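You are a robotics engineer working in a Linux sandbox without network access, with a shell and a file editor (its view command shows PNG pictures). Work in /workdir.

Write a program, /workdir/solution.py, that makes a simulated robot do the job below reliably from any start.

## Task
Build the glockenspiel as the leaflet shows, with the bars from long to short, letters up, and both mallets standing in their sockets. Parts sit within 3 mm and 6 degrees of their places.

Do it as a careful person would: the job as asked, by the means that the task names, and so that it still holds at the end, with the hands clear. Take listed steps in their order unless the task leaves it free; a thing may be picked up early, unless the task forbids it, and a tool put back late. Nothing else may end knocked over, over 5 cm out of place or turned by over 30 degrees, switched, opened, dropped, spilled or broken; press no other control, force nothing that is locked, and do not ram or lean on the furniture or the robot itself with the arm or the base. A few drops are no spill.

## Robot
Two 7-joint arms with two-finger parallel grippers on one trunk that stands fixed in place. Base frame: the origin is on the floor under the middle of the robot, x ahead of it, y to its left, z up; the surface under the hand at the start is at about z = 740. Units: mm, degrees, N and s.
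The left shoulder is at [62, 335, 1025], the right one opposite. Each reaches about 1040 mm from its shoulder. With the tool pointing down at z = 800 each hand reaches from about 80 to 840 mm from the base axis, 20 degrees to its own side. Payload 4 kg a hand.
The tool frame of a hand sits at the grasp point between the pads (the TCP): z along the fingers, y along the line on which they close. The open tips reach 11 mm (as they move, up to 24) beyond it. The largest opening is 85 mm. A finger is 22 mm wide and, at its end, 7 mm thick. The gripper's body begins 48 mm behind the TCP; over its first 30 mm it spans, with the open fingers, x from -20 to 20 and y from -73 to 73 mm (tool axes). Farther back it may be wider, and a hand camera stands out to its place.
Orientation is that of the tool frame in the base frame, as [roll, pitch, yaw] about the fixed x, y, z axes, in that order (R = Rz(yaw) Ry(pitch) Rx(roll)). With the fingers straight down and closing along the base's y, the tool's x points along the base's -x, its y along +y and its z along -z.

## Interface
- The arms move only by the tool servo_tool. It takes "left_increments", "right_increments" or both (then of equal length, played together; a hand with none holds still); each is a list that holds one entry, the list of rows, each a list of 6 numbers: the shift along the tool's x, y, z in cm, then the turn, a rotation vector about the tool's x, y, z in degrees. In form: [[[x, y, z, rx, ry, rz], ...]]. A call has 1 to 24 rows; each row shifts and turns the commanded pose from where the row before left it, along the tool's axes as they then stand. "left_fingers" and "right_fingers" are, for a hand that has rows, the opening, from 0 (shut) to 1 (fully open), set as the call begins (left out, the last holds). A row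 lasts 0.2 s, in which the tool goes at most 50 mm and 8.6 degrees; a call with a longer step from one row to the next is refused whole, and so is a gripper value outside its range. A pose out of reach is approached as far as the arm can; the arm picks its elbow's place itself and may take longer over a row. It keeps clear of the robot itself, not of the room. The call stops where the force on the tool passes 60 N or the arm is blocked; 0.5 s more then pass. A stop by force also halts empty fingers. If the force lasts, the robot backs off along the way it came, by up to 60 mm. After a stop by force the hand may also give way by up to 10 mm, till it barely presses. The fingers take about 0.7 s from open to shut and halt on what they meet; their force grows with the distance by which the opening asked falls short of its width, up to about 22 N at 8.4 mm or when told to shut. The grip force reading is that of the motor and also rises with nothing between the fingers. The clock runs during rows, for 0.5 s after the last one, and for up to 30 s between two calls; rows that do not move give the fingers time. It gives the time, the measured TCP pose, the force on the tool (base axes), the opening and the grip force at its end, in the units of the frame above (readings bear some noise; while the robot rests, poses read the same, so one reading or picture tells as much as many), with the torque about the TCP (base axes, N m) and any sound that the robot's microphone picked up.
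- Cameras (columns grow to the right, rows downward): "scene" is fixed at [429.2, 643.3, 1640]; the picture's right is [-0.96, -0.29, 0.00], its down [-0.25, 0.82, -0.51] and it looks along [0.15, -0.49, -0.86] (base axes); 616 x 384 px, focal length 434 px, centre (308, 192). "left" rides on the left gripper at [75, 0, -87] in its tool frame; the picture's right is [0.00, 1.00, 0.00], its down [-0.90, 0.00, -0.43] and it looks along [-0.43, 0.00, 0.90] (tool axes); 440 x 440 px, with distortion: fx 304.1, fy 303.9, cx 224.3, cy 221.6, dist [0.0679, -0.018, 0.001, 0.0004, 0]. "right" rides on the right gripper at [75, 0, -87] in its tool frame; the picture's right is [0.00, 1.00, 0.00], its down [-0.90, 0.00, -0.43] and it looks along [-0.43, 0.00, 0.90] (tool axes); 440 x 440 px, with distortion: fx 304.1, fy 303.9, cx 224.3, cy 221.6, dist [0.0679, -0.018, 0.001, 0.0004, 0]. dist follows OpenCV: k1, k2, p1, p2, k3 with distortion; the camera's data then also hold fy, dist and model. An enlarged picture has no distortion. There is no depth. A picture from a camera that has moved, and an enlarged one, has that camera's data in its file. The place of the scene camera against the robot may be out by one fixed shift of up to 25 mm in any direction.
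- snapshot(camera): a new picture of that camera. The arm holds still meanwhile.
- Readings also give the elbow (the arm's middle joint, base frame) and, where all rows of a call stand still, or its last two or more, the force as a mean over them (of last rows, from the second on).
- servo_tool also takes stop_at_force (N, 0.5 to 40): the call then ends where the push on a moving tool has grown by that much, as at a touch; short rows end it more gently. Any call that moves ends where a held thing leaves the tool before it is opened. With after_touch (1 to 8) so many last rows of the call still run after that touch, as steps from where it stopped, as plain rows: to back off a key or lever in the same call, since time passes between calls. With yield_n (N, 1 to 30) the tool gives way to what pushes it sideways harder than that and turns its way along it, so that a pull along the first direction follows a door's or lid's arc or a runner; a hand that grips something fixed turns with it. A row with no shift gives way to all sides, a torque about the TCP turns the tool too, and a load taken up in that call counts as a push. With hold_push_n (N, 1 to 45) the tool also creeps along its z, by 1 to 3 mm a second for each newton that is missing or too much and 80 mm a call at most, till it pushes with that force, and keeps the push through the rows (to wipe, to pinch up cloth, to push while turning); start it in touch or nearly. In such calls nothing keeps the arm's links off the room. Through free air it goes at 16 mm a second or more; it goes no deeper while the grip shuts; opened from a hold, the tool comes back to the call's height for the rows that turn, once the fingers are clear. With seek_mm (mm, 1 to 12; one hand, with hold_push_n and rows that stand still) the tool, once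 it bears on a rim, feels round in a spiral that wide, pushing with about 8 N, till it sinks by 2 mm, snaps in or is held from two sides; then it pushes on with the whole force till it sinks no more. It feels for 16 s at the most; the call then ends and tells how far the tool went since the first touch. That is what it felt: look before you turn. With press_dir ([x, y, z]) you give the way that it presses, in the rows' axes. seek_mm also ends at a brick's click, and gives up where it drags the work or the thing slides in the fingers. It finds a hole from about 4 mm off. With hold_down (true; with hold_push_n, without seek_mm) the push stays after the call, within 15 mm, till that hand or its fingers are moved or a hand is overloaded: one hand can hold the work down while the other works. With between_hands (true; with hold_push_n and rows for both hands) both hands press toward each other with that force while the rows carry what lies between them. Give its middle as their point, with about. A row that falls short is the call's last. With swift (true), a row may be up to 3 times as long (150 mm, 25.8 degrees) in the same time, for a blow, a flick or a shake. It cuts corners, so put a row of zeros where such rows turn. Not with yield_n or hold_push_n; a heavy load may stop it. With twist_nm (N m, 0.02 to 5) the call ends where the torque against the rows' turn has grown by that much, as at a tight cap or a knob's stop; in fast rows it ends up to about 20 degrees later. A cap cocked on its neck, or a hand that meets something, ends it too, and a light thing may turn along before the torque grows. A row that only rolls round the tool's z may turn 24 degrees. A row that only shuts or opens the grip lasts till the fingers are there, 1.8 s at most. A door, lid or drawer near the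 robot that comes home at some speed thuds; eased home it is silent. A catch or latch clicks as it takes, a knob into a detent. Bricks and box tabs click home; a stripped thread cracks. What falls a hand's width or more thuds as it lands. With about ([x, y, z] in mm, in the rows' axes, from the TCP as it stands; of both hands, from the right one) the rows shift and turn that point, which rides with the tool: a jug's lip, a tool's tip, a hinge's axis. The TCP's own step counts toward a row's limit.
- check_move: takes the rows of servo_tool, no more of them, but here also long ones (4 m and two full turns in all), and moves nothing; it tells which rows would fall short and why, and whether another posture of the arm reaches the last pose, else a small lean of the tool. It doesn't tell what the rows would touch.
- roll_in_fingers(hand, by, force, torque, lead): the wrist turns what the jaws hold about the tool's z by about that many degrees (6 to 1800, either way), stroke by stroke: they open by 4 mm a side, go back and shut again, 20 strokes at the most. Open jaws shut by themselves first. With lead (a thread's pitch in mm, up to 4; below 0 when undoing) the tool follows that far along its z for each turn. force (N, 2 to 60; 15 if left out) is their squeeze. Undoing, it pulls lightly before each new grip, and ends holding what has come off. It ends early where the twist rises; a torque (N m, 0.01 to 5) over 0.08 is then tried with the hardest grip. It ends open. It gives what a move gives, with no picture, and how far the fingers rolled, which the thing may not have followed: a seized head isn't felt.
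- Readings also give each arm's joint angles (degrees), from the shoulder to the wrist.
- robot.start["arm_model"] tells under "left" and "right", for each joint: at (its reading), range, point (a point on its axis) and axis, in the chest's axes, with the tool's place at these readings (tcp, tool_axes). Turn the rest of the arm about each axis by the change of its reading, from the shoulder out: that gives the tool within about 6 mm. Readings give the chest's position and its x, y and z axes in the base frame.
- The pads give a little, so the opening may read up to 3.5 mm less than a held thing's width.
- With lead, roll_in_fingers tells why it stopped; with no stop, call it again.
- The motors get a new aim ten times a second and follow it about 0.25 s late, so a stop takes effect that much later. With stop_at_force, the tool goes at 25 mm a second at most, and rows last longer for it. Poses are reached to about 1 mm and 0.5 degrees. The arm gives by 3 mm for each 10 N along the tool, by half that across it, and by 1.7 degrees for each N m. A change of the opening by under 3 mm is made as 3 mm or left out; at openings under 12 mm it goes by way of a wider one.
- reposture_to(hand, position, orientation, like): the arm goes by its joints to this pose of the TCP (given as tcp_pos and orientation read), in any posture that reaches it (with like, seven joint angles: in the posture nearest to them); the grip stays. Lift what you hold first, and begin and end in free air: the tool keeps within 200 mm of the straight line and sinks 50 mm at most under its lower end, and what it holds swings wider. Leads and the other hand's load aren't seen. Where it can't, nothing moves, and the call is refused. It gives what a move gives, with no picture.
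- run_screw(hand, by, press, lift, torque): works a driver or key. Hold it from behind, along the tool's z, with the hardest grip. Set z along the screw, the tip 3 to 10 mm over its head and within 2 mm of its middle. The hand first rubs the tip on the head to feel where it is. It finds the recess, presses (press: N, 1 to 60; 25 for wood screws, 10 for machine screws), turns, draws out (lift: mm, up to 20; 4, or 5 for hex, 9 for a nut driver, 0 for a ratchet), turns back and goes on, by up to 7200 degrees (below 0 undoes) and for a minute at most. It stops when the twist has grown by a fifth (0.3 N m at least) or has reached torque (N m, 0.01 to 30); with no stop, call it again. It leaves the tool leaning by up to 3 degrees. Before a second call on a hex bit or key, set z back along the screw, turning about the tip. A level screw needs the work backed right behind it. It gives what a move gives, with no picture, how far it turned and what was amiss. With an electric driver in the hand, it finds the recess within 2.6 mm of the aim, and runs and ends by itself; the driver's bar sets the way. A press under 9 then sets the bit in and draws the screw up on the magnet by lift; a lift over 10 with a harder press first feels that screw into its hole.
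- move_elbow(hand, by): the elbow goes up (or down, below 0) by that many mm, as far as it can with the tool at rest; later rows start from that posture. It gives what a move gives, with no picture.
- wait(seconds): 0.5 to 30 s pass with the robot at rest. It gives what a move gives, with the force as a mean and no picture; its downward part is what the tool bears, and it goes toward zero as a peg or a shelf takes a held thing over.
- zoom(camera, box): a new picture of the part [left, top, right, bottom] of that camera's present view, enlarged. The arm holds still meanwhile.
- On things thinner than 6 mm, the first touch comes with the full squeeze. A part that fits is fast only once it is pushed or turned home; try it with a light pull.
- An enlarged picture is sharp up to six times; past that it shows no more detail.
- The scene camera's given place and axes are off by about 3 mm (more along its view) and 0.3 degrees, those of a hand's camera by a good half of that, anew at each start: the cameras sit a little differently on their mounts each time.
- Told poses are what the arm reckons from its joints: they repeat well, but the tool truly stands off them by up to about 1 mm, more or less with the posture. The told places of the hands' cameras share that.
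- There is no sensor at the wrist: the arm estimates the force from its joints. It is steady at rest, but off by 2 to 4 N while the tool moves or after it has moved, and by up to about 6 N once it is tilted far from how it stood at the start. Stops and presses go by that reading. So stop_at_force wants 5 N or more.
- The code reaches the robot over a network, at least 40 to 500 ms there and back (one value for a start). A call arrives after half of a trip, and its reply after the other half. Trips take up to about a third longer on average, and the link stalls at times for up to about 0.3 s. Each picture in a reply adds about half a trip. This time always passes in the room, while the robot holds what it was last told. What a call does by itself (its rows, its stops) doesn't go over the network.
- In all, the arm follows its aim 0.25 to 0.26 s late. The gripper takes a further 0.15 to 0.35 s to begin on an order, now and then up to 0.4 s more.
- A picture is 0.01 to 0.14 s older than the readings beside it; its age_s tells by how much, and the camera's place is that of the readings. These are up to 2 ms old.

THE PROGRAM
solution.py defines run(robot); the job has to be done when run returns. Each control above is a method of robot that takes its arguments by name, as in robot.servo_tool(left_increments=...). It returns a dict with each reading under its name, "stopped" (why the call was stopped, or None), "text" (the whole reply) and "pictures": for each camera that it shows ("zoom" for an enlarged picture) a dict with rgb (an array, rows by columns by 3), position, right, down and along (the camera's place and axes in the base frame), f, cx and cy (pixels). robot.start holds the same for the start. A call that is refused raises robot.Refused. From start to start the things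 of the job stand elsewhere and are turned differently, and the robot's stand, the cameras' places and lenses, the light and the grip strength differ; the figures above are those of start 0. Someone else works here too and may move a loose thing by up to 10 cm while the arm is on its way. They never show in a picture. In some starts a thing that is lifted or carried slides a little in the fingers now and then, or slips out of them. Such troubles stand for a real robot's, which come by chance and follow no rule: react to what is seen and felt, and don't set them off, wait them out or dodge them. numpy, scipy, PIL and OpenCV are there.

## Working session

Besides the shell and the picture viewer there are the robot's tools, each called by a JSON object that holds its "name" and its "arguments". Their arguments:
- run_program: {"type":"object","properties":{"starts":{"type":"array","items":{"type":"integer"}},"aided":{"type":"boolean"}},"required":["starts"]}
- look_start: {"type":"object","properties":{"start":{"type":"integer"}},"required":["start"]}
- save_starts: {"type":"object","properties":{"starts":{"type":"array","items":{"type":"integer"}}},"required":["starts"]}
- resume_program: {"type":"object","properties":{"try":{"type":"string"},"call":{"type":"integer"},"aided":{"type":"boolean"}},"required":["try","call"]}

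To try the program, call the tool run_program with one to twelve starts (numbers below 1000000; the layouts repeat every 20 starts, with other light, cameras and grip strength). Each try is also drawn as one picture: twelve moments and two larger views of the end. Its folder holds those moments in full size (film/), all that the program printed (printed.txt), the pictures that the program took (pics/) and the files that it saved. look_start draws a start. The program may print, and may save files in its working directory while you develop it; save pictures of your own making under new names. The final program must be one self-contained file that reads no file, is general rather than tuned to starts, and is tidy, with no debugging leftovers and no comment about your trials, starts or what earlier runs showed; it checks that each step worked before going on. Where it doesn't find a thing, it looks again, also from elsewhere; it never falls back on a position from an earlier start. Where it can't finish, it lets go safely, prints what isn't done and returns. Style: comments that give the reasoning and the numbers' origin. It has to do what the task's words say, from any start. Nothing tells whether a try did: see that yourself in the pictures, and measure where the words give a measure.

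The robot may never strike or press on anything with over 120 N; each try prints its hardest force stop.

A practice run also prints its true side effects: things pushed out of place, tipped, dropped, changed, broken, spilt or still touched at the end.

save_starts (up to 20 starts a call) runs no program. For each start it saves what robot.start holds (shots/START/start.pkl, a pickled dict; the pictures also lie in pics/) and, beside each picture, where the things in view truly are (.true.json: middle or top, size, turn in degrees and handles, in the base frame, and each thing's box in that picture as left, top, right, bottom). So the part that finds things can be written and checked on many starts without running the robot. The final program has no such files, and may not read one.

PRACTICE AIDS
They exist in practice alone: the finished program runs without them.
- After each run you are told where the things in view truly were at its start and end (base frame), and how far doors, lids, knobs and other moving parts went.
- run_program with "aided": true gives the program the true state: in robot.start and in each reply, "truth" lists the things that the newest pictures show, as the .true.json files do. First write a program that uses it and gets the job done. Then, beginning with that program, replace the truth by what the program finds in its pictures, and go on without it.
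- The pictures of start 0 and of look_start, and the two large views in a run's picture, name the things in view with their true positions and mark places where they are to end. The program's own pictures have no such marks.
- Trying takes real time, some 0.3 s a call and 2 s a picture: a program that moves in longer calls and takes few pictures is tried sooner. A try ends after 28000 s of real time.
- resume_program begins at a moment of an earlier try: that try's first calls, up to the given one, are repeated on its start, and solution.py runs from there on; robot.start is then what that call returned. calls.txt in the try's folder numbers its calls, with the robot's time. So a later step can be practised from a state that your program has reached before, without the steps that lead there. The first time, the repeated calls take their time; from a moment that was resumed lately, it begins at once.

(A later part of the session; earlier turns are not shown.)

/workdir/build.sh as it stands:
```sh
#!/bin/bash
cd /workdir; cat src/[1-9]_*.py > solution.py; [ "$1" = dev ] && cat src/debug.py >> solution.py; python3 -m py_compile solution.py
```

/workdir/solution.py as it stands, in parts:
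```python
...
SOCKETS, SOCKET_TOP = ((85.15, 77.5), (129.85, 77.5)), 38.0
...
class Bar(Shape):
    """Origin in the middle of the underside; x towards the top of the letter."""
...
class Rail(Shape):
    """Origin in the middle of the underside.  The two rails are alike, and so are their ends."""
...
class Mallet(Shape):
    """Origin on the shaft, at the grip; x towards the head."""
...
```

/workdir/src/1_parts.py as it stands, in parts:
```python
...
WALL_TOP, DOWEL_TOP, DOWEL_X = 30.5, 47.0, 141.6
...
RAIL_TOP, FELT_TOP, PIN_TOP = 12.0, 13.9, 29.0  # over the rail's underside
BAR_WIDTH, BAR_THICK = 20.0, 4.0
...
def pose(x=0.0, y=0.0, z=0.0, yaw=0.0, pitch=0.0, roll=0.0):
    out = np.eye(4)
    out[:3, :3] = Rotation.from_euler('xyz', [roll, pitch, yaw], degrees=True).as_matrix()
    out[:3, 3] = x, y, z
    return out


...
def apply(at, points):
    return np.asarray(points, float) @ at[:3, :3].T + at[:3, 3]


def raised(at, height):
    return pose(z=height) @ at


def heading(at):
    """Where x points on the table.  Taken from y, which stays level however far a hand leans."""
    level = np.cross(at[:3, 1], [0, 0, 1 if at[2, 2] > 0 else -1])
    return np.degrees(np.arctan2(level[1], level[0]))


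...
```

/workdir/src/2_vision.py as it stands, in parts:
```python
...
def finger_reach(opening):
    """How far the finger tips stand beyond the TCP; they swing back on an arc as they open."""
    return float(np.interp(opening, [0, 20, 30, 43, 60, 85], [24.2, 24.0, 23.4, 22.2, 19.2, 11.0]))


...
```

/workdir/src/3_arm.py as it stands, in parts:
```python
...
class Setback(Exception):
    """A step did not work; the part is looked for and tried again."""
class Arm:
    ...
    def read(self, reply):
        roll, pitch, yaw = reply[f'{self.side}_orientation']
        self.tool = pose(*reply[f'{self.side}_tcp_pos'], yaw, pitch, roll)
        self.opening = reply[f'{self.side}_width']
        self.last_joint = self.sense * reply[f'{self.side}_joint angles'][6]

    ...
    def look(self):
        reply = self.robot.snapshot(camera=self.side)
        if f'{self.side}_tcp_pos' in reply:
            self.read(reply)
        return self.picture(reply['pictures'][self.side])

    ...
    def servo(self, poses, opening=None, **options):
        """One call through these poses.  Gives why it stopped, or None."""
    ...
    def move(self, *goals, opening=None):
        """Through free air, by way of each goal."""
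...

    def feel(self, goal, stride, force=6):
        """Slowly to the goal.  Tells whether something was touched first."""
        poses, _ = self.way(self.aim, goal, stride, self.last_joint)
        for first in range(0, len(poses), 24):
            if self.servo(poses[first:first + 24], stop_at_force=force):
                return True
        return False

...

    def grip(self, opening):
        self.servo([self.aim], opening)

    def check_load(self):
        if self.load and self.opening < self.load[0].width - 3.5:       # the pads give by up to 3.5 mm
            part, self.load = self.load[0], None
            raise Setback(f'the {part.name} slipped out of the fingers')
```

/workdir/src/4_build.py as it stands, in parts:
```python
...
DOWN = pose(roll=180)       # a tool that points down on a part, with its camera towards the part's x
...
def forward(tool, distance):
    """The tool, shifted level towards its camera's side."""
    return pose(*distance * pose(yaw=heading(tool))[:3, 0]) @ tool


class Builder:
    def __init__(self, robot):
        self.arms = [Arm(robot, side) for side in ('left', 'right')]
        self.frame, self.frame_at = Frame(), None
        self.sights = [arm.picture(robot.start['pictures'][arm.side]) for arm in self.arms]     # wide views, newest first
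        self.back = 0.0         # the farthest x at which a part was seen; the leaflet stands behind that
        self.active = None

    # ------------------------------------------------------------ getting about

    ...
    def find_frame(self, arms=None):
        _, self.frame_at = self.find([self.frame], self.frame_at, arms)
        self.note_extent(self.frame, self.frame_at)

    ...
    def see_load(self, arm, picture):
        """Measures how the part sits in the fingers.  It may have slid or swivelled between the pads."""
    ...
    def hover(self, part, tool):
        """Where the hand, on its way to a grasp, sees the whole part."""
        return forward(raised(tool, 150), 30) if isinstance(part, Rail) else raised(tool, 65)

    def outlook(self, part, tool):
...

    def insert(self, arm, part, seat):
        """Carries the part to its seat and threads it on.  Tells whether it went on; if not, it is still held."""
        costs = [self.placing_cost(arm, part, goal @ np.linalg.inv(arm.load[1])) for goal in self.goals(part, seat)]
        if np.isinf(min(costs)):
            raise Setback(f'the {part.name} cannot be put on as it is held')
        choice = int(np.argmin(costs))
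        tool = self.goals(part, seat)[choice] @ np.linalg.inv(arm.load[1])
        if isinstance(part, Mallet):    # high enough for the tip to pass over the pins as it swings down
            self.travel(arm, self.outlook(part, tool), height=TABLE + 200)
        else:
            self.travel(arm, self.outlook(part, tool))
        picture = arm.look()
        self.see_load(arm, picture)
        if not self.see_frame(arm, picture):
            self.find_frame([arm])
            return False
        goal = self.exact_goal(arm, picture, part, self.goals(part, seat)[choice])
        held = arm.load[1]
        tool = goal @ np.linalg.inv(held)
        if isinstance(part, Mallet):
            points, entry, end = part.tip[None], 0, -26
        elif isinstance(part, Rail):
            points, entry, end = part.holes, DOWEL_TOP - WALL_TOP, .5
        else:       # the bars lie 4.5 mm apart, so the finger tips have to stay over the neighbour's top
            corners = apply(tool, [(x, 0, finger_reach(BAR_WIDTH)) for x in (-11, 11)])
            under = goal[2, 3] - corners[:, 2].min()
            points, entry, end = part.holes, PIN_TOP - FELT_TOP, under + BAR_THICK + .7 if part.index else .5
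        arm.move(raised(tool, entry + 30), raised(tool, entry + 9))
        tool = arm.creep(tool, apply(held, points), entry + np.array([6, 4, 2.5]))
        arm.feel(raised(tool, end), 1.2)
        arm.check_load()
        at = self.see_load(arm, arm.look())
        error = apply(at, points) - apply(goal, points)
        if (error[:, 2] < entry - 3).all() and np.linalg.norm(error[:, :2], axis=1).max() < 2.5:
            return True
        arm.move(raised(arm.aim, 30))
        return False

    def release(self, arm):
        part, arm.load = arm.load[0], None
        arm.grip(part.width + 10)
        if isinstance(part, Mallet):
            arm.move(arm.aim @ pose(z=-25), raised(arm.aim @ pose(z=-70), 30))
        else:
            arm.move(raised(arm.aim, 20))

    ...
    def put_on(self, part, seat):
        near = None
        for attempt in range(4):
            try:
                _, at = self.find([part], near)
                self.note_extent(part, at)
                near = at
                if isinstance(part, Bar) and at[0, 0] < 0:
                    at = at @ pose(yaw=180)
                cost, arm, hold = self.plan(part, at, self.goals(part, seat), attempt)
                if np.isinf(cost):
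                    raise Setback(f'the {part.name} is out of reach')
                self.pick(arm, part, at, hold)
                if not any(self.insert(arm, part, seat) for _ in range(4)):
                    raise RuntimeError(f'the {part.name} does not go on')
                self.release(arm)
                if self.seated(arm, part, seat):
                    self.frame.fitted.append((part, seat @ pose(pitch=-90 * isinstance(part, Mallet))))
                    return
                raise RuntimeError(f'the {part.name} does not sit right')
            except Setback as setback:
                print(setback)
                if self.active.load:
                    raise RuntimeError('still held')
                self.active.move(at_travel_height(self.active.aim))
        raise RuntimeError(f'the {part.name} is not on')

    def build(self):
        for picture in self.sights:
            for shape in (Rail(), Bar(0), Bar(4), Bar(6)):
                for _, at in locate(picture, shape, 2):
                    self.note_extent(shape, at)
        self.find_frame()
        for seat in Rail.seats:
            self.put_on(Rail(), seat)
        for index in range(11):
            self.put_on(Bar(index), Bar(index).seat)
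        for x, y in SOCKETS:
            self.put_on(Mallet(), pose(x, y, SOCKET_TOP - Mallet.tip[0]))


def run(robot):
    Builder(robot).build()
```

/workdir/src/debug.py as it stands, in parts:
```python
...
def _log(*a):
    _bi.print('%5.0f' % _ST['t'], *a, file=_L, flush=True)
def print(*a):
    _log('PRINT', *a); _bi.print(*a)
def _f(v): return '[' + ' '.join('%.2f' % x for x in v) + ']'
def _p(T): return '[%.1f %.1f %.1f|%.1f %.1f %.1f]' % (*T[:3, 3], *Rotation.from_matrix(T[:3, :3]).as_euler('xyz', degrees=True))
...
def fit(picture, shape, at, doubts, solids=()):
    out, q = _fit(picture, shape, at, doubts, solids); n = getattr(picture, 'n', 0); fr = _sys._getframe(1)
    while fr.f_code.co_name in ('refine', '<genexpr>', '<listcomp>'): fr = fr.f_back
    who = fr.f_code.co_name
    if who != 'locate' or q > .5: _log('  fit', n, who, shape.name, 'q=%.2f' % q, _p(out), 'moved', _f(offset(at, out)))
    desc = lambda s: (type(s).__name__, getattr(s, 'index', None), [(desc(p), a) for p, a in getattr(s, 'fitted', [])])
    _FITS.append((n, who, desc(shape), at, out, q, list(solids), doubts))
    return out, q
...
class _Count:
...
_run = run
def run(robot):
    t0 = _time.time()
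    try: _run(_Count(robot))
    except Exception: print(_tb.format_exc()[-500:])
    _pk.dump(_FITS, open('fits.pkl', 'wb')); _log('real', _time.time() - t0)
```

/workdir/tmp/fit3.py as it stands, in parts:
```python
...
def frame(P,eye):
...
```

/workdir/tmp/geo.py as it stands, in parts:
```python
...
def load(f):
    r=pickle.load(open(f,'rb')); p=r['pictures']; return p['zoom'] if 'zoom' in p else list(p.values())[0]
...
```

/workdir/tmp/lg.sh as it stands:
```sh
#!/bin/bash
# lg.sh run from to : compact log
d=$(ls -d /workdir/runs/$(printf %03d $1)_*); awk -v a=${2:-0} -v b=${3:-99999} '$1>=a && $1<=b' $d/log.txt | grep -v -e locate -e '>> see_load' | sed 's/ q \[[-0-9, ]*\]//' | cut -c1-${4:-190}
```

View /workdir/tmp/a.png

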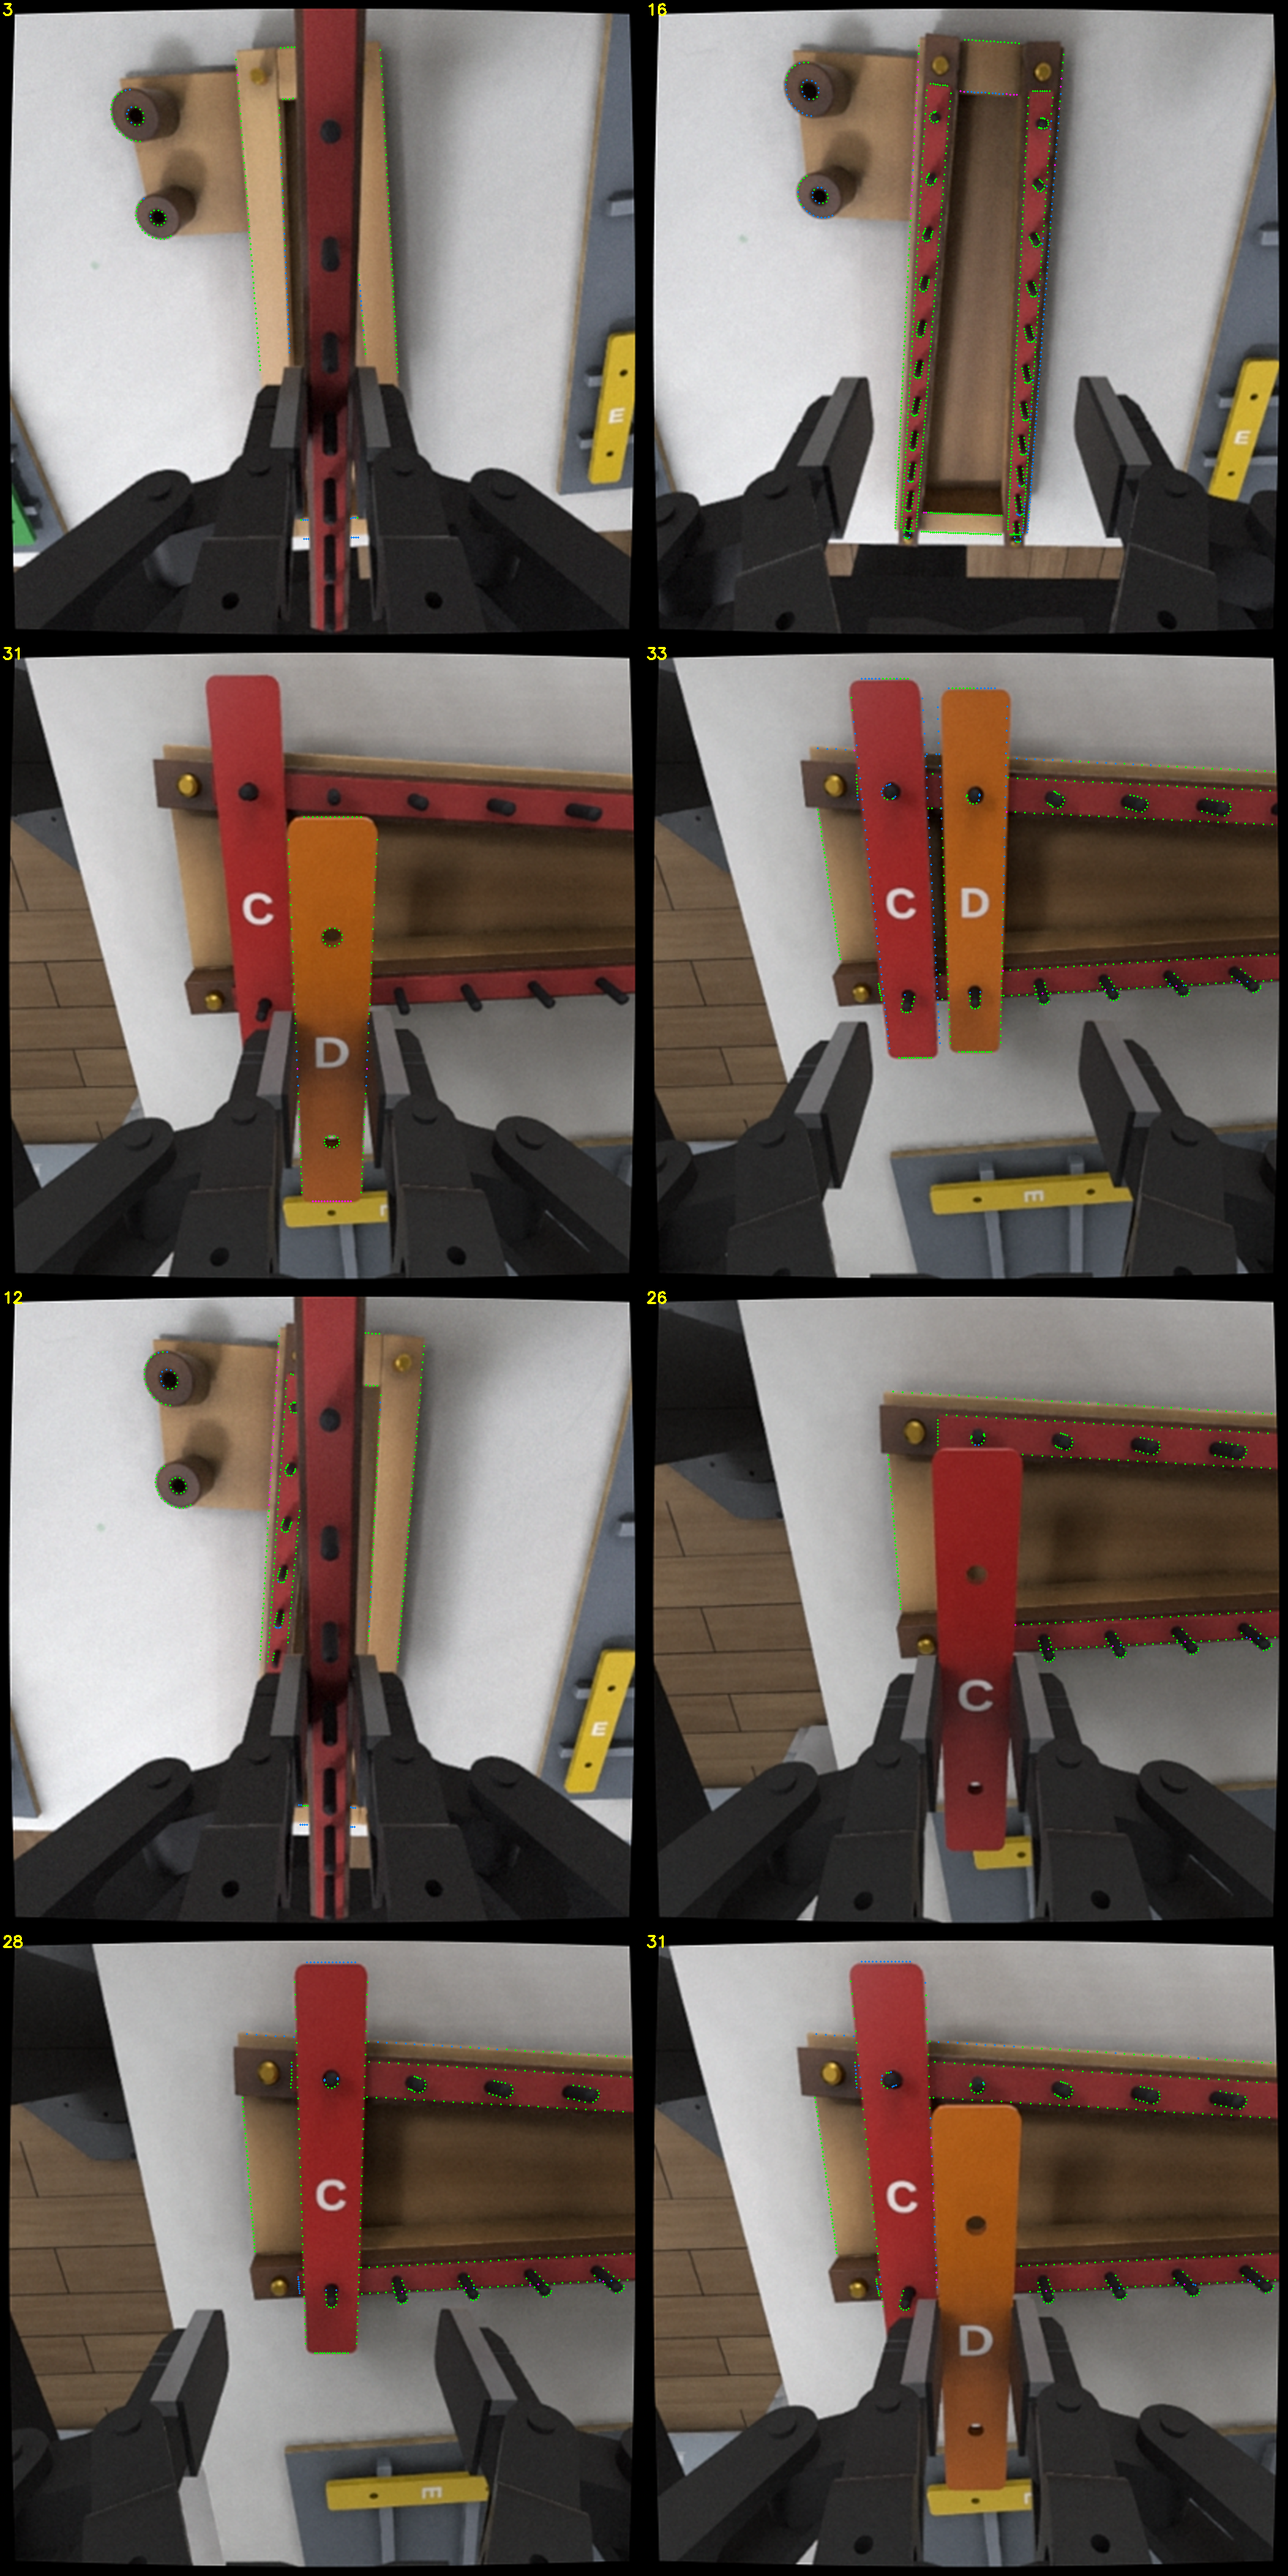

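```bash
cd /workdir; python3 - <<'E'
p='src/3_arm.py'; s=open(p).read()
a=s.index("    def feel("); b=s.index("    def grip(")
s=s[:a]+'''    def follow(self, poses, force=7):
        """Slowly through these poses.  Tells whether something was touched first."""
        for first in range(0, len(poses), 24):
            if self.servo(poses[first:first + 24], stop_at_force=force):
                return True
        return False

    def feel(self, goal, stride, force=7):
        return self.follow(self.way(self.aim, goal, stride, self.last_joint)[0], force)

    def creep(self, goal, points):
        """Comes down the last 4 mm to the goal in short steps and steers out the joints' sticking (up to
        1 mm), so that the given points of the load stand true.  Gives the correction, in base axes."""
        wanted, trim = apply(goal, points), np.eye(4)
        middle, arms = pose(*wanted.mean(0)), (wanted - wanted.mean(0))[:, :2]
        for height in (4, 2, 0, 0, 0):
            if self.follow([trim @ raised(goal, height)]):
                self.check_load()
                raise Setback('something is in the way')
            errors = (wanted - apply(self.tool, points))[:, :2]
            if height == 0 and np.linalg.norm(errors, axis=1).max() < .55:      # the joints slip in steps of twice that
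                break
            turn = np.degrees((arms[:, 0] * errors[:, 1] - arms[:, 1] * errors[:, 0]).sum() / ((arms ** 2).sum() + 1))
            trim = middle @ pose(*.5 * errors.mean(0), 0, yaw=.5 * turn) @ np.linalg.inv(middle) @ trim
        return trim

'''+s[b:]
open(p,'w').write(s)
p='src/4_build.py'; s=open(p).read()
a=s.index("        held = arm.load[1]\n        tool = goal"); b=s.index("    def release(")
s=s[:a]+'''        held = arm.load[1]
        hold = np.linalg.inv(held)
        if isinstance(part, Mallet):
            points, entry, end, needed = part.tip[None], 0, -36, -10
        elif isinstance(part, Rail):        # a rail that is let go before it is down may jam aslant
            points, entry, end, needed = part.holes, DOWEL_TOP - WALL_TOP, -3.5, 3
        else:       # the bars lie 4.5 mm apart, so the finger tips have to stay over the neighbour's top
            corners = apply(goal @ hold, [(x, 0, finger_reach(BAR_WIDTH)) for x in (-11, 11)])
            under = goal[2, 3] - corners[:, 2].min()
            points, entry = part.holes, PIN_TOP - FELT_TOP
            end, needed = under + BAR_THICK + .7 if part.index else .5, entry - 3
        way = [at @ hold for at in threading(part, raised(goal, entry), attempt)]
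        arm.move(raised(way[0], 28), raised(way[0], 7))
        trim = arm.creep(way[0], apply(held, points[:1] if isinstance(part, Rail) else points))
        if not arm.follow([trim @ tool for tool in way[1:]], 9):
            arm.feel(trim @ raised(goal, end) @ hold, 1.2, 9)
        arm.check_load()
        error = apply(self.see_load(arm, arm.look()), points) - apply(goal, points)
        if (error[:, 2] < needed).all() and np.linalg.norm(error[:, :2], axis=1).max() < 3:
            return True
        arm.move(raised(arm.aim, 40))
        return False

'''+s[b:]
s=s.replace("def insert(self, arm, part, seat):","def insert(self, arm, part, seat, attempt):")
s=s.replace("self.insert(arm, part, seat) for _ in range(4)","self.insert(arm, part, seat, k) for k in range(5)")
s=s.replace('''class Builder:
''','''def threading(part, entry, attempt):
    """A part's poses from 2.5 mm over `entry`, where it meets its pins or socket, to 4.5 mm under that.
    The chamfers catch about 1.2 mm; circling on the way down widens that.  A rail's far end would be off
    by as much for the wrist's play alone, so its ends go on one after the other: the second is lowered
    while it swings to and fro about the first."""
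    radius = .8 if attempt or isinstance(part, Rail) else 0
    steps = np.linspace(0, 1, 19 if radius else 7)
    way = [pose(*radius * np.sin(np.pi * t) * pose(yaw=1080 * t)[:2, 0], 2.5 - 7 * t) @ entry for t in steps]
    if not isinstance(part, Rail):
        return way

    def swung(at, pitch, yaw=0.0):
        return at @ pose(*part.holes[0], yaw, pitch) @ pose(*-part.holes[0])

    # 1.3 degrees hold the second end 6.4 mm higher; 0.35 degrees swing it by 1.7 mm.
    return ([swung(at, 1.3) for at in way]
            + [swung(way[-1], 1.3 - 1.4 * t, .35 * np.sin(6 * np.pi * t)) for t in np.arange(1, 25) / 24])


class Builder:
''')
open(p,'w').write(s)
E
./build.sh dev
```

```text
(no output)
```

{"name": "run_program", "arguments": {"starts": [12]}}

```text
start 12: the program ran to its end; ended at 521 s after 312 calls; force stops 0; side effects: none; picture: runs/011_start12/film.png
truly, at the start (base frame, mm): glockenspiel frame middle [501.0, -58.0, 763.0], turned -2.0 degrees; pin rail middle [516.0, -313.0, 768.0], turned 3.0 degrees; pin rail middle [519.0, -363.0, 768.0], turned 3.0 degrees; long red chime bar middle [570.0, 260.0, 756.0], turned -93.0 degrees; long orange chime bar middle [406.0, 268.0, 756.0], turned -93.0 degrees; long yellow chime bar middle [431.0, -265.0, 756.0], turned -87.0 degrees; long green chime bar middle [401.0, 169.0, 756.0], turned -93.0 degrees; teal chime bar middle [575.0, 360.0, 756.0], turned -93.0 degrees; blue chime bar middle [411.0, 368.0, 756.0], turned -93.0 degrees; purple chime bar middle [565.0, 160.0, 756.0], turned -93.0 degrees; short red chime bar middle [404.0, 219.0, 756.0], turned -93.0 degrees; short orange chime bar middle [573.0, 310.0, 756.0], turned -93.0 degrees; short yellow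 chime bar middle [409.0, 318.0, 756.0], turned -93.0 degrees; short green chime bar middle [568.0, 210.0, 756.0], turned -93.0 degrees; wooden mallet middle [519.0, -415.0, 757.0], turned -87.0 degrees; wooden mallet middle [522.0, -460.0, 757.0], turned -87.0 degrees
truly, at the end (base frame, mm): glockenspiel frame middle [502.0, -57.0, 763.0], turned -2.0 degrees; pin rail middle [500.0, -108.0, 784.0], turned 1.0 degrees; pin rail middle [502.0, -50.0, 784.0], turned -5.0 degrees; long green chime bar middle [452.0, -77.0, 786.0], turned -1.0 degrees; teal chime bar middle [476.0, -79.0, 786.0], turned -2.0 degrees; blue chime bar middle [501.0, -80.0, 786.0], turned -2.0 degrees; purple chime bar middle [525.0, -81.0, 786.0], turned -2.0 degrees; short red chime bar middle [550.0, -81.0, 786.0], turned -2.0 degrees; short orange chime bar middle [574.0, -81.0, 786.0], turned -2.0 degrees; short yellow chime bar middle [598.0, -82.0, 786.0], turned -2.0 degrees; short green chime bar middle [624.0, -83.0, 786.0], turned -2.0 degrees; wooden mallet middle [519.0, -415.0, 757.0], turned -87.0 degrees; wooden mallet middle [522.0, -460.0, 757.0], turned -87.0 degrees; rail and mallet board middle [518.0, -360.0, 748.0], turned -87.0 degrees; chime bar board middle [488.0, 264.0, 747.0], turned -93.0 degrees; closet door middle [377.0, -766.0, 1056.0], slid to 880.0 (shut 0.0, open 880.0)
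truly, parts that move: closet door slides from 0 (shut) to 880 (open) mm: 880 at the start, 880 to 880 on the way, 880 at the end
the mallet no longer lies where it was seen
the mallet no longer lies where it was seen
the mallet no longer lies where it was seen
the mallet no longer lies where it was seen
 self.put_on(Mallet(), pose(x, y, SOCKET_TOP - Mallet.tip[0]))
    ~~~~~~~~~~~^^^^^^^^^^^^^^^^^^^^^^^^^^^^^^^^^^^^^^^^^^^^^^^^^^
  File "solution.py", line 1061, in g
    _log('>>', name, *[getattr(x, 'name', getattr(x, 'side', '')) for x in a]); r = f(self, *a, **k)
                                                                                    ~^^^^^^^^^^^^^^^
  File "solution.py", line 1002, in put_on
    raise RuntimeError(f'the {part.name} is not on')
RuntimeError: the mallet is not on
```

```bash
cd /workdir; tmp/lg.sh 11 | grep -e '<< insert' -e 'stopped' -e real -e see_frame -e 'pick ' | awk '{printf "%s ", substr($0,1,70); if(NR%2==0) print ""}' | tr -s ' ' | cut -c1-150 | head -70;  tmp/lg.sh 11 470 | grep -v servo
```

```text
 0 >> pick right pin rail 22 fit 1 pick pin rail q=0.92 [518.1 -362.9 752.8|0.0 0.0 3.4] mo 
 22 fit 1 pick pin rail q=0.65 [542.5 -361.5 752.6|0.0 0.0 3.4] mo 22 fit 1 pick pin rail q=0.43 [493.7 -364.4 752.9|0.0 0.0 3.4] mo 
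 34 fit 3 see_frame frame q=0.75 [499.4 -80.0 741.1|-0.0 -0.0 -1.8 52 << insert True 
 56 fit 5 see_frame frame q=0.90 [500.7 -79.3 739.7|0.0 -0.0 -1.8] 56 >> pick right pin rail 
 63 fit 6 pick pin rail q=0.91 [515.2 -312.5 753.9|0.0 0.0 3.4] mo 63 fit 6 pick pin rail q=0.66 [539.5 -311.1 753.1|0.0 0.0 3.4] mo 
 63 fit 6 pick pin rail q=0.42 [490.6 -314.0 753.1|0.0 0.0 3.4] mo 74 fit 8 see_frame frame q=0.79 [500.8 -79.4 741.0|0.0 -0.0 -1.8] 
 93 << insert True 97 fit 10 see_frame frame q=0.83 [500.8 -78.6 740.1|0.0 -0.0 -1.8 
 97 >> pick left 130 mm red bar 106 fit 11 pick 130 mm red bar q=1.00 [570.4 259.3 755.5|0.0 -0.0 
 118 fit 13 see_frame frame q=0.96 [500.8 -79.5 738.7|0.0 -0.0 -1.8 130 << insert True 
 134 fit 15 see_frame frame q=0.91 [500.7 -79.6 738.8|0.0 -0.0 -1.8 134 >> pick left 125 mm orange bar 
 139 fit 16 pick 125 mm orange bar q=1.00 [406.9 268.7 754.1|0.0 -0 151 fit 18 see_frame frame q=0.91 [500.8 -79.3 738.6|0.0 -0.0 -1.8 
 159 << insert True 163 fit 20 see_frame frame q=0.82 [500.6 -79.2 738.7|0.0 -0.0 -1.7 
 178 >> pick right 120 mm yellow bar 183 fit 23 pick 120 mm yellow bar q=1.00 [430.1 -264.8 754.8|0.0 - 
 195 fit 25 see_frame frame q=0.75 [500.3 -81.0 739.3|0.0 -0.0 -1.7 203 << insert True 
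 208 fit 27 see_frame frame q=0.79 [500.3 -80.9 739.3|0.0 -0.0 -1.7 208 >> pick right 115 mm green bar 
 213 fit 28 pick 115 mm green bar q=0.98 [400.8 169.5 754.1|0.0 -0. 225 fit 30 see_frame frame q=0.74 [500.9 -80.9 739.3|0.0 -0.0 -1.7 
 233 << insert True 237 fit 32 see_frame frame q=0.82 [501.0 -80.6 739.3|0.0 -0.0 -1.7 
 237 >> pick left 110 mm teal bar 247 fit 33 pick 110 mm teal bar q=0.98 [575.4 359.7 753.6|-0.0 -0. 
 260 fit 35 see_frame frame q=0.82 [500.4 -79.6 739.7|0.0 -0.0 -1.8 269 << insert True 
 273 fit 37 see_frame frame q=0.86 [500.4 -79.3 739.5|0.0 -0.0 -1.7 273 >> pick left 105 mm blue bar 
 279 fit 38 pick 105 mm blue bar q=1.00 [412.0 368.6 754.0|-0.0 -0. 293 fit 40 see_frame frame q=0.79 [500.2 -79.3 739.6|0.0 0.0 -1.7] 
 301 << insert True 305 fit 42 see_frame frame q=0.85 [500.4 -79.2 739.6|0.0 0.0 -1.7] 
 305 >> pick left 100 mm purple bar 311 fit 43 pick 100 mm purple bar q=1.00 [565.8 160.0 754.0|-0.0 - 
 324 fit 45 see_frame frame q=0.73 [500.2 -79.2 739.4|0.0 0.0 -1.8] 333 << insert True 
 338 fit 47 see_frame frame q=0.78 [500.7 -79.5 739.4|0.0 0.0 -1.7] 338 >> pick right 95 mm red bar 
 349 fit 48 pick 95 mm red bar q=1.00 [403.3 218.4 754.3|-0.0 -0.0 362 fit 50 see_frame frame q=0.75 [500.4 -81.0 739.4|0.0 0.0 -1.7] 
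 371 << insert True 375 fit 52 see_frame frame q=0.71 [500.6 -80.9 739.3|0.0 0.0 -1.7] 
 375 >> pick left 90 mm orange bar 384 fit 53 pick 90 mm orange bar q=1.00 [573.2 309.9 754.1|-0.0 -0 
 398 fit 55 see_frame frame q=0.65 [500.9 -79.5 739.6|0.0 0.0 -1.7] 406 << insert True 
 410 fit 57 see_frame frame q=0.67 [500.8 -79.4 739.3|0.0 0.0 -1.7] 410 >> pick left 85 mm yellow bar 
 417 fit 58 pick 85 mm yellow bar q=0.95 [409.3 318.5 754.0|0.0 -0. 430 fit 60 see_frame frame q=0.72 [500.5 -79.5 739.3|0.0 0.0 -1.6] 
 439 << insert True 443 fit 62 see_frame frame q=0.75 [500.5 -79.7 739.3|0.0 0.0 -1.6] 
 443 >> pick right 80 mm green bar 455 fit 63 pick 80 mm green bar q=1.00 [567.8 210.1 754.5|-0.0 -0. 
 468 fit 65 see_frame frame q=0.81 [501.4 -81.4 738.9|0.0 0.0 -1.6] 478 << insert True 
 482 fit 67 see_frame frame q=0.67 [501.0 -81.0 739.0|0.0 0.0 -1.5] 482 >> pick right mallet 
 490 fit 68 pick mallet q=0.00 [530.2 -414.7 757.4|0.0 -0.0 3.2] mo 494 >> pick right mallet 
 500 fit 70 pick mallet q=0.00 [533.3 -463.4 756.7|0.0 0.0 6.3] mov 504 >> pick right mallet 
 510 fit 72 pick mallet q=0.00 [530.3 -418.1 756.9|-0.0 0.0 6.2] mo 514 >> pick right mallet 
 520 fit 74 pick mallet q=0.00 [532.5 -459.0 756.8|-0.0 0.0 2.3] mo 521 real 658.8355813026428 
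  478 look 66 right [623.2 -88.3 814.3|179.8 -20.6 88.3] 19.9
  478   fit 66 see_load 80 mm green bar q=0.93 [623.5 -84.5 790.7|-0.2 -0.7 88.2] moved [0.21 -0.12 -0.20 -0.00 -0.53 -0.21]
  478    held [-4.8 0.1 23.4|-180.0 -19.9 -0.0] mount [-0.19 -0.44 0.28]
  478 << insert True
  481 >> seated right 80 mm green bar 
  482 look 67 right [621.9 -118.1 851.9|180.0 -20.5 88.2] 59.9
  482   fit 67 see_frame frame q=0.67 [501.0 -81.0 739.0|0.0 0.0 -1.5] moved [0.62 0.36 0.09 -0.00 0.00 0.03]
  482   fit 67 seated 80 mm green bar q=0.98 [623.8 -84.3 783.1|-0.2 -0.3 88.3] moved [0.00 -0.33 -0.33 -0.15 -0.34 -0.12]
  482 << seated True
  482 >> put_on mallet 
  482 >> plan mallet   
  482    plan 0.0 right [5.9 0.0 16.9|180.0 25.0 0.0]
  482 >> pick right mallet  
  490 look 68 right [534.8 -414.4 838.5|179.9 25.0 3.0] 19.9
  490   fit 68 pick mallet q=0.00 [530.2 -414.7 757.4|0.0 -0.0 3.2] moved [0.00 0.00 0.00 0.00 0.00 0.00]
  490 PRINT the mallet no longer lies where it was seen
  492 >> survey  
  494 look 69 right [528.7 -415.4 1045.3|180.0 -0.1 0.2] 85.1
  494 >> plan mallet   
  494    plan 0.0 right [5.9 0.0 16.9|180.0 25.0 0.0]
  494 >> pick right mallet  
  500 look 70 right [539.8 -457.9 837.8|-179.9 25.1 3.3] 19.6
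  500   fit 70 pick mallet q=0.00 [533.3 -463.4 756.7|0.0 0.0 6.3] moved [0.00 0.00 0.00 0.00 0.00 -0.00]
  500 PRINT the mallet no longer lies where it was seen
  501 >> survey  
  504 look 71 right [533.3 -459.0 1045.5|-179.9 -0.1 0.0] 85.1
  504 >> plan mallet   
  504    plan 0.0 right [5.9 0.0 16.9|180.0 25.0 0.0]
  504 >> pick right mallet  
  510 look 72 right [536.9 -412.5 838.4|179.8 25.0 3.2] 20.4
  510   fit 72 pick mallet q=0.00 [530.3 -418.1 756.9|-0.0 0.0 6.2] moved [-0.00 0.00 0.00 0.00 0.00 0.00]
  510 PRINT the mallet no longer lies where it was seen
  512 >> survey  
  514 look 73 right [530.6 -414.0 1045.7|-179.9 0.0 0.1] 85.1
  514 >> plan mallet   
  514    plan 0.0 right [5.9 0.0 16.9|180.0 25.0 0.0]
  514 >> pick right mallet  
  520 look 74 right [540.2 -457.7 838.1|-179.7 25.1 3.3] 19.6
  520   fit 74 pick mallet q=0.00 [532.5 -459.0 756.8|-0.0 0.0 2.3] moved [0.00 0.00 0.00 0.00 0.00 -0.00]
  520 PRINT the mallet no longer lies where it was seen
  521 PRINT  self.put_on(Mallet(), pose(x, y, SOCKET_TOP - Mallet.tip[0]))
  521 real 658.8355813026428
```

```bash
cd /workdir; python3 - <<'E'
p='src/4_build.py'; s=open(p).read()
s=s.replace("""        return forward(raised(tool, 150), 30) if isinstance(part, Rail) else raised(tool, 65)
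""","""        if isinstance(part, Mallet):    # leaning towards the head, the camera would look past it
            tool = pose(*tool[:3, 3], yaw=heading(tool)) @ DOWN
        return raised(tool, 65) if isinstance(part, Bar) else forward(raised(tool, 150 if isinstance(part, Rail) else 100), 30)
""")
open(p,'w').write(s)
E
cat >> src/debug.py <<'E'
import os as _os
if _os.path.exists('/workdir/tmp/resume.py'): exec(open('/workdir/tmp/resume.py').read())
E
tail -n 32 runs/011_start12/calls.txt | head -12; tmp/lg.sh 11 480 484 | grep servo
```

```text
281 468.6 s snapshot
282 470.2 s servo_tool
283 471.2 s servo_tool
284 472.1 s servo_tool
285 473.1 s servo_tool
286 474.1 s servo_tool
287 475.0 s servo_tool
288 477.0 s servo_tool
289 478.3 s servo_tool
290 478.6 s snapshot
291 480.1 s servo_tool
292 481.1 s servo_tool
  480 servo 291 grip r 1 [623.5 -88.5 813.8|179.8 -20.5 88.2] lag [-0.11 0.87 0.52 -0.20 0.04 0.02] w 30.0 F [1.3, 2.5, 2.2]  
  481 servo 292 move r 1 [622.6 -88.1 833.1|180.0 -20.5 88.2] lag [-0.01 -0.04 1.31 -0.00 0.04 0.02] w 30.0 F [1.0, 3.2, -1.6]  
  482 servo 293 move r 1 [621.9 -118.1 851.9|180.0 -20.5 88.2] lag [0.27 0.21 0.30 -0.00 0.03 0.01] w 59.9 F [0.7, 2.1, -1.1]  
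```

```bash
cd /workdir; nproc; free -g | head -2; python3 - <<'E'
p='src/4_build.py'; s=open(p).read()
a=s.index("        self.find_frame()\n        for seat in Rail.seats:"); b=s.index("def run(robot)")
s=s[:a]+'''        self.find_frame()
        steps = ([(Rail(), seat) for seat in Rail.seats] + [(Bar(k), Bar(k).seat) for k in range(11)]
                 + [(Mallet(), pose(x, y, SOCKET_TOP - Mallet.tip[0])) for x, y in SOCKETS])
        for part, seat in steps[len(self.frame.fitted):]:
            self.put_on(part, seat)


'''+s[b:]
open(p,'w').write(s)
p='src/debug.py'; s=open(p).read()
s=s.replace("import os as _os\nif _os.path.exists('/workdir/tmp/resume.py'): exec(open('/workdir/tmp/resume.py').read())\n","")
s=s.replace("""        _log('>>', name,""","""        if name in ('put_on', 'pick', 'insert'):
            _ST.setdefault('states', {})[_ST['calls']] = _pk.dumps(dict(frame_at=self.frame_at, fitted=[(_desc(p), x) for p, x in self.frame.fitted], back=self.back, active=self.active and self.active.side,
                arms=[dict(mount=m.mount, white=m.white, aim=m.aim, load=m.load and (_desc(m.load[0]), m.load[1])) for m in self.arms], start={k: v for k, v in _ST['start'].items() if k != 'pictures'}))
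            _log('STATE', _ST['calls'], name)
        _log('>>', name,""")
s=s.replace("    desc = lambda s: (type(s).__name__, getattr(s, 'index', None), [(desc(p), a) for p, a in getattr(s, 'fitted', [])])\n","").replace("desc(shape), at, out","_desc(shape), at, out")
s=s.replace("def _f(v):","def _desc(s): return (type(s).__name__, getattr(s, 'index', None), [(_desc(p), a) for p, a in getattr(s, 'fitted', [])])\ndef _mk(d): return globals()[d[0]](*([d[1]] if d[1] is not None else []))\ndef _f(v):")
s=s.replace("""    try: _run(_Count(robot))
""","""    robot = _Count(robot)
    if 'RESUME' in globals():
        S = _pk.loads(_pk.load(open(RESUME[0] + '/states.pkl', 'rb'))[RESUME[1]]); _ST['calls'] = RESUME[1]
        st = dict(S['start']); st.update(robot.wait(seconds=.5)); st['pictures'] = {h: robot.snapshot(camera=h)['pictures'][h] for h in ('left', 'right')}
        robot.start = st; init = Builder.__init__
        def init2(self, r):
            init(self, r); self.frame_at, self.back = S['frame_at'], S['back']; self.frame.fitted = [(_mk(d), x) for d, x in S['fitted']]
            for m, d in zip(self.arms, S['arms']):
                m.mount, m.white, m.aim, m.load = d['mount'], d['white'], d['aim'], d['load'] and (_mk(d['load'][0]), d['load'][1])
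                if m.side == S['active']: self.active = m
            self.sights = []
        Builder.__init__ = init2
    _ST['start'] = robot.start
    try: _run(robot)
""")
s=s.replace("_pk.dump(_FITS, open('fits.pkl', 'wb'));","_pk.dump(_FITS, open('fits.pkl', 'wb')); _pk.dump(_ST.get('states'), open('states.pkl', 'wb'));")
s=s.replace("print(_tb.format_exc()[-500:])","_log(_tb.format_exc()); _bi.print(_tb.format_exc()[-150:])")
open(p,'w').write(s)
E
cat > build.sh <<'E'
#!/bin/bash
# build.sh [dev [run call]]
cd /workdir; cat src/[1-9]_*.py > solution.py
[ "$1" = dev ] && cat src/debug.py >> solution.py
[ -n "$2" ] && echo "RESUME = ('$(ls -d /workdir/runs/$(printf %03d $2)_*)', $3)" >> solution.py
python3 -m py_compile solution.py
E
./build.sh dev
```

```text
2
               total        used        free      shared  buff/cache   available
Mem:               3           0           3           0           0           3
```

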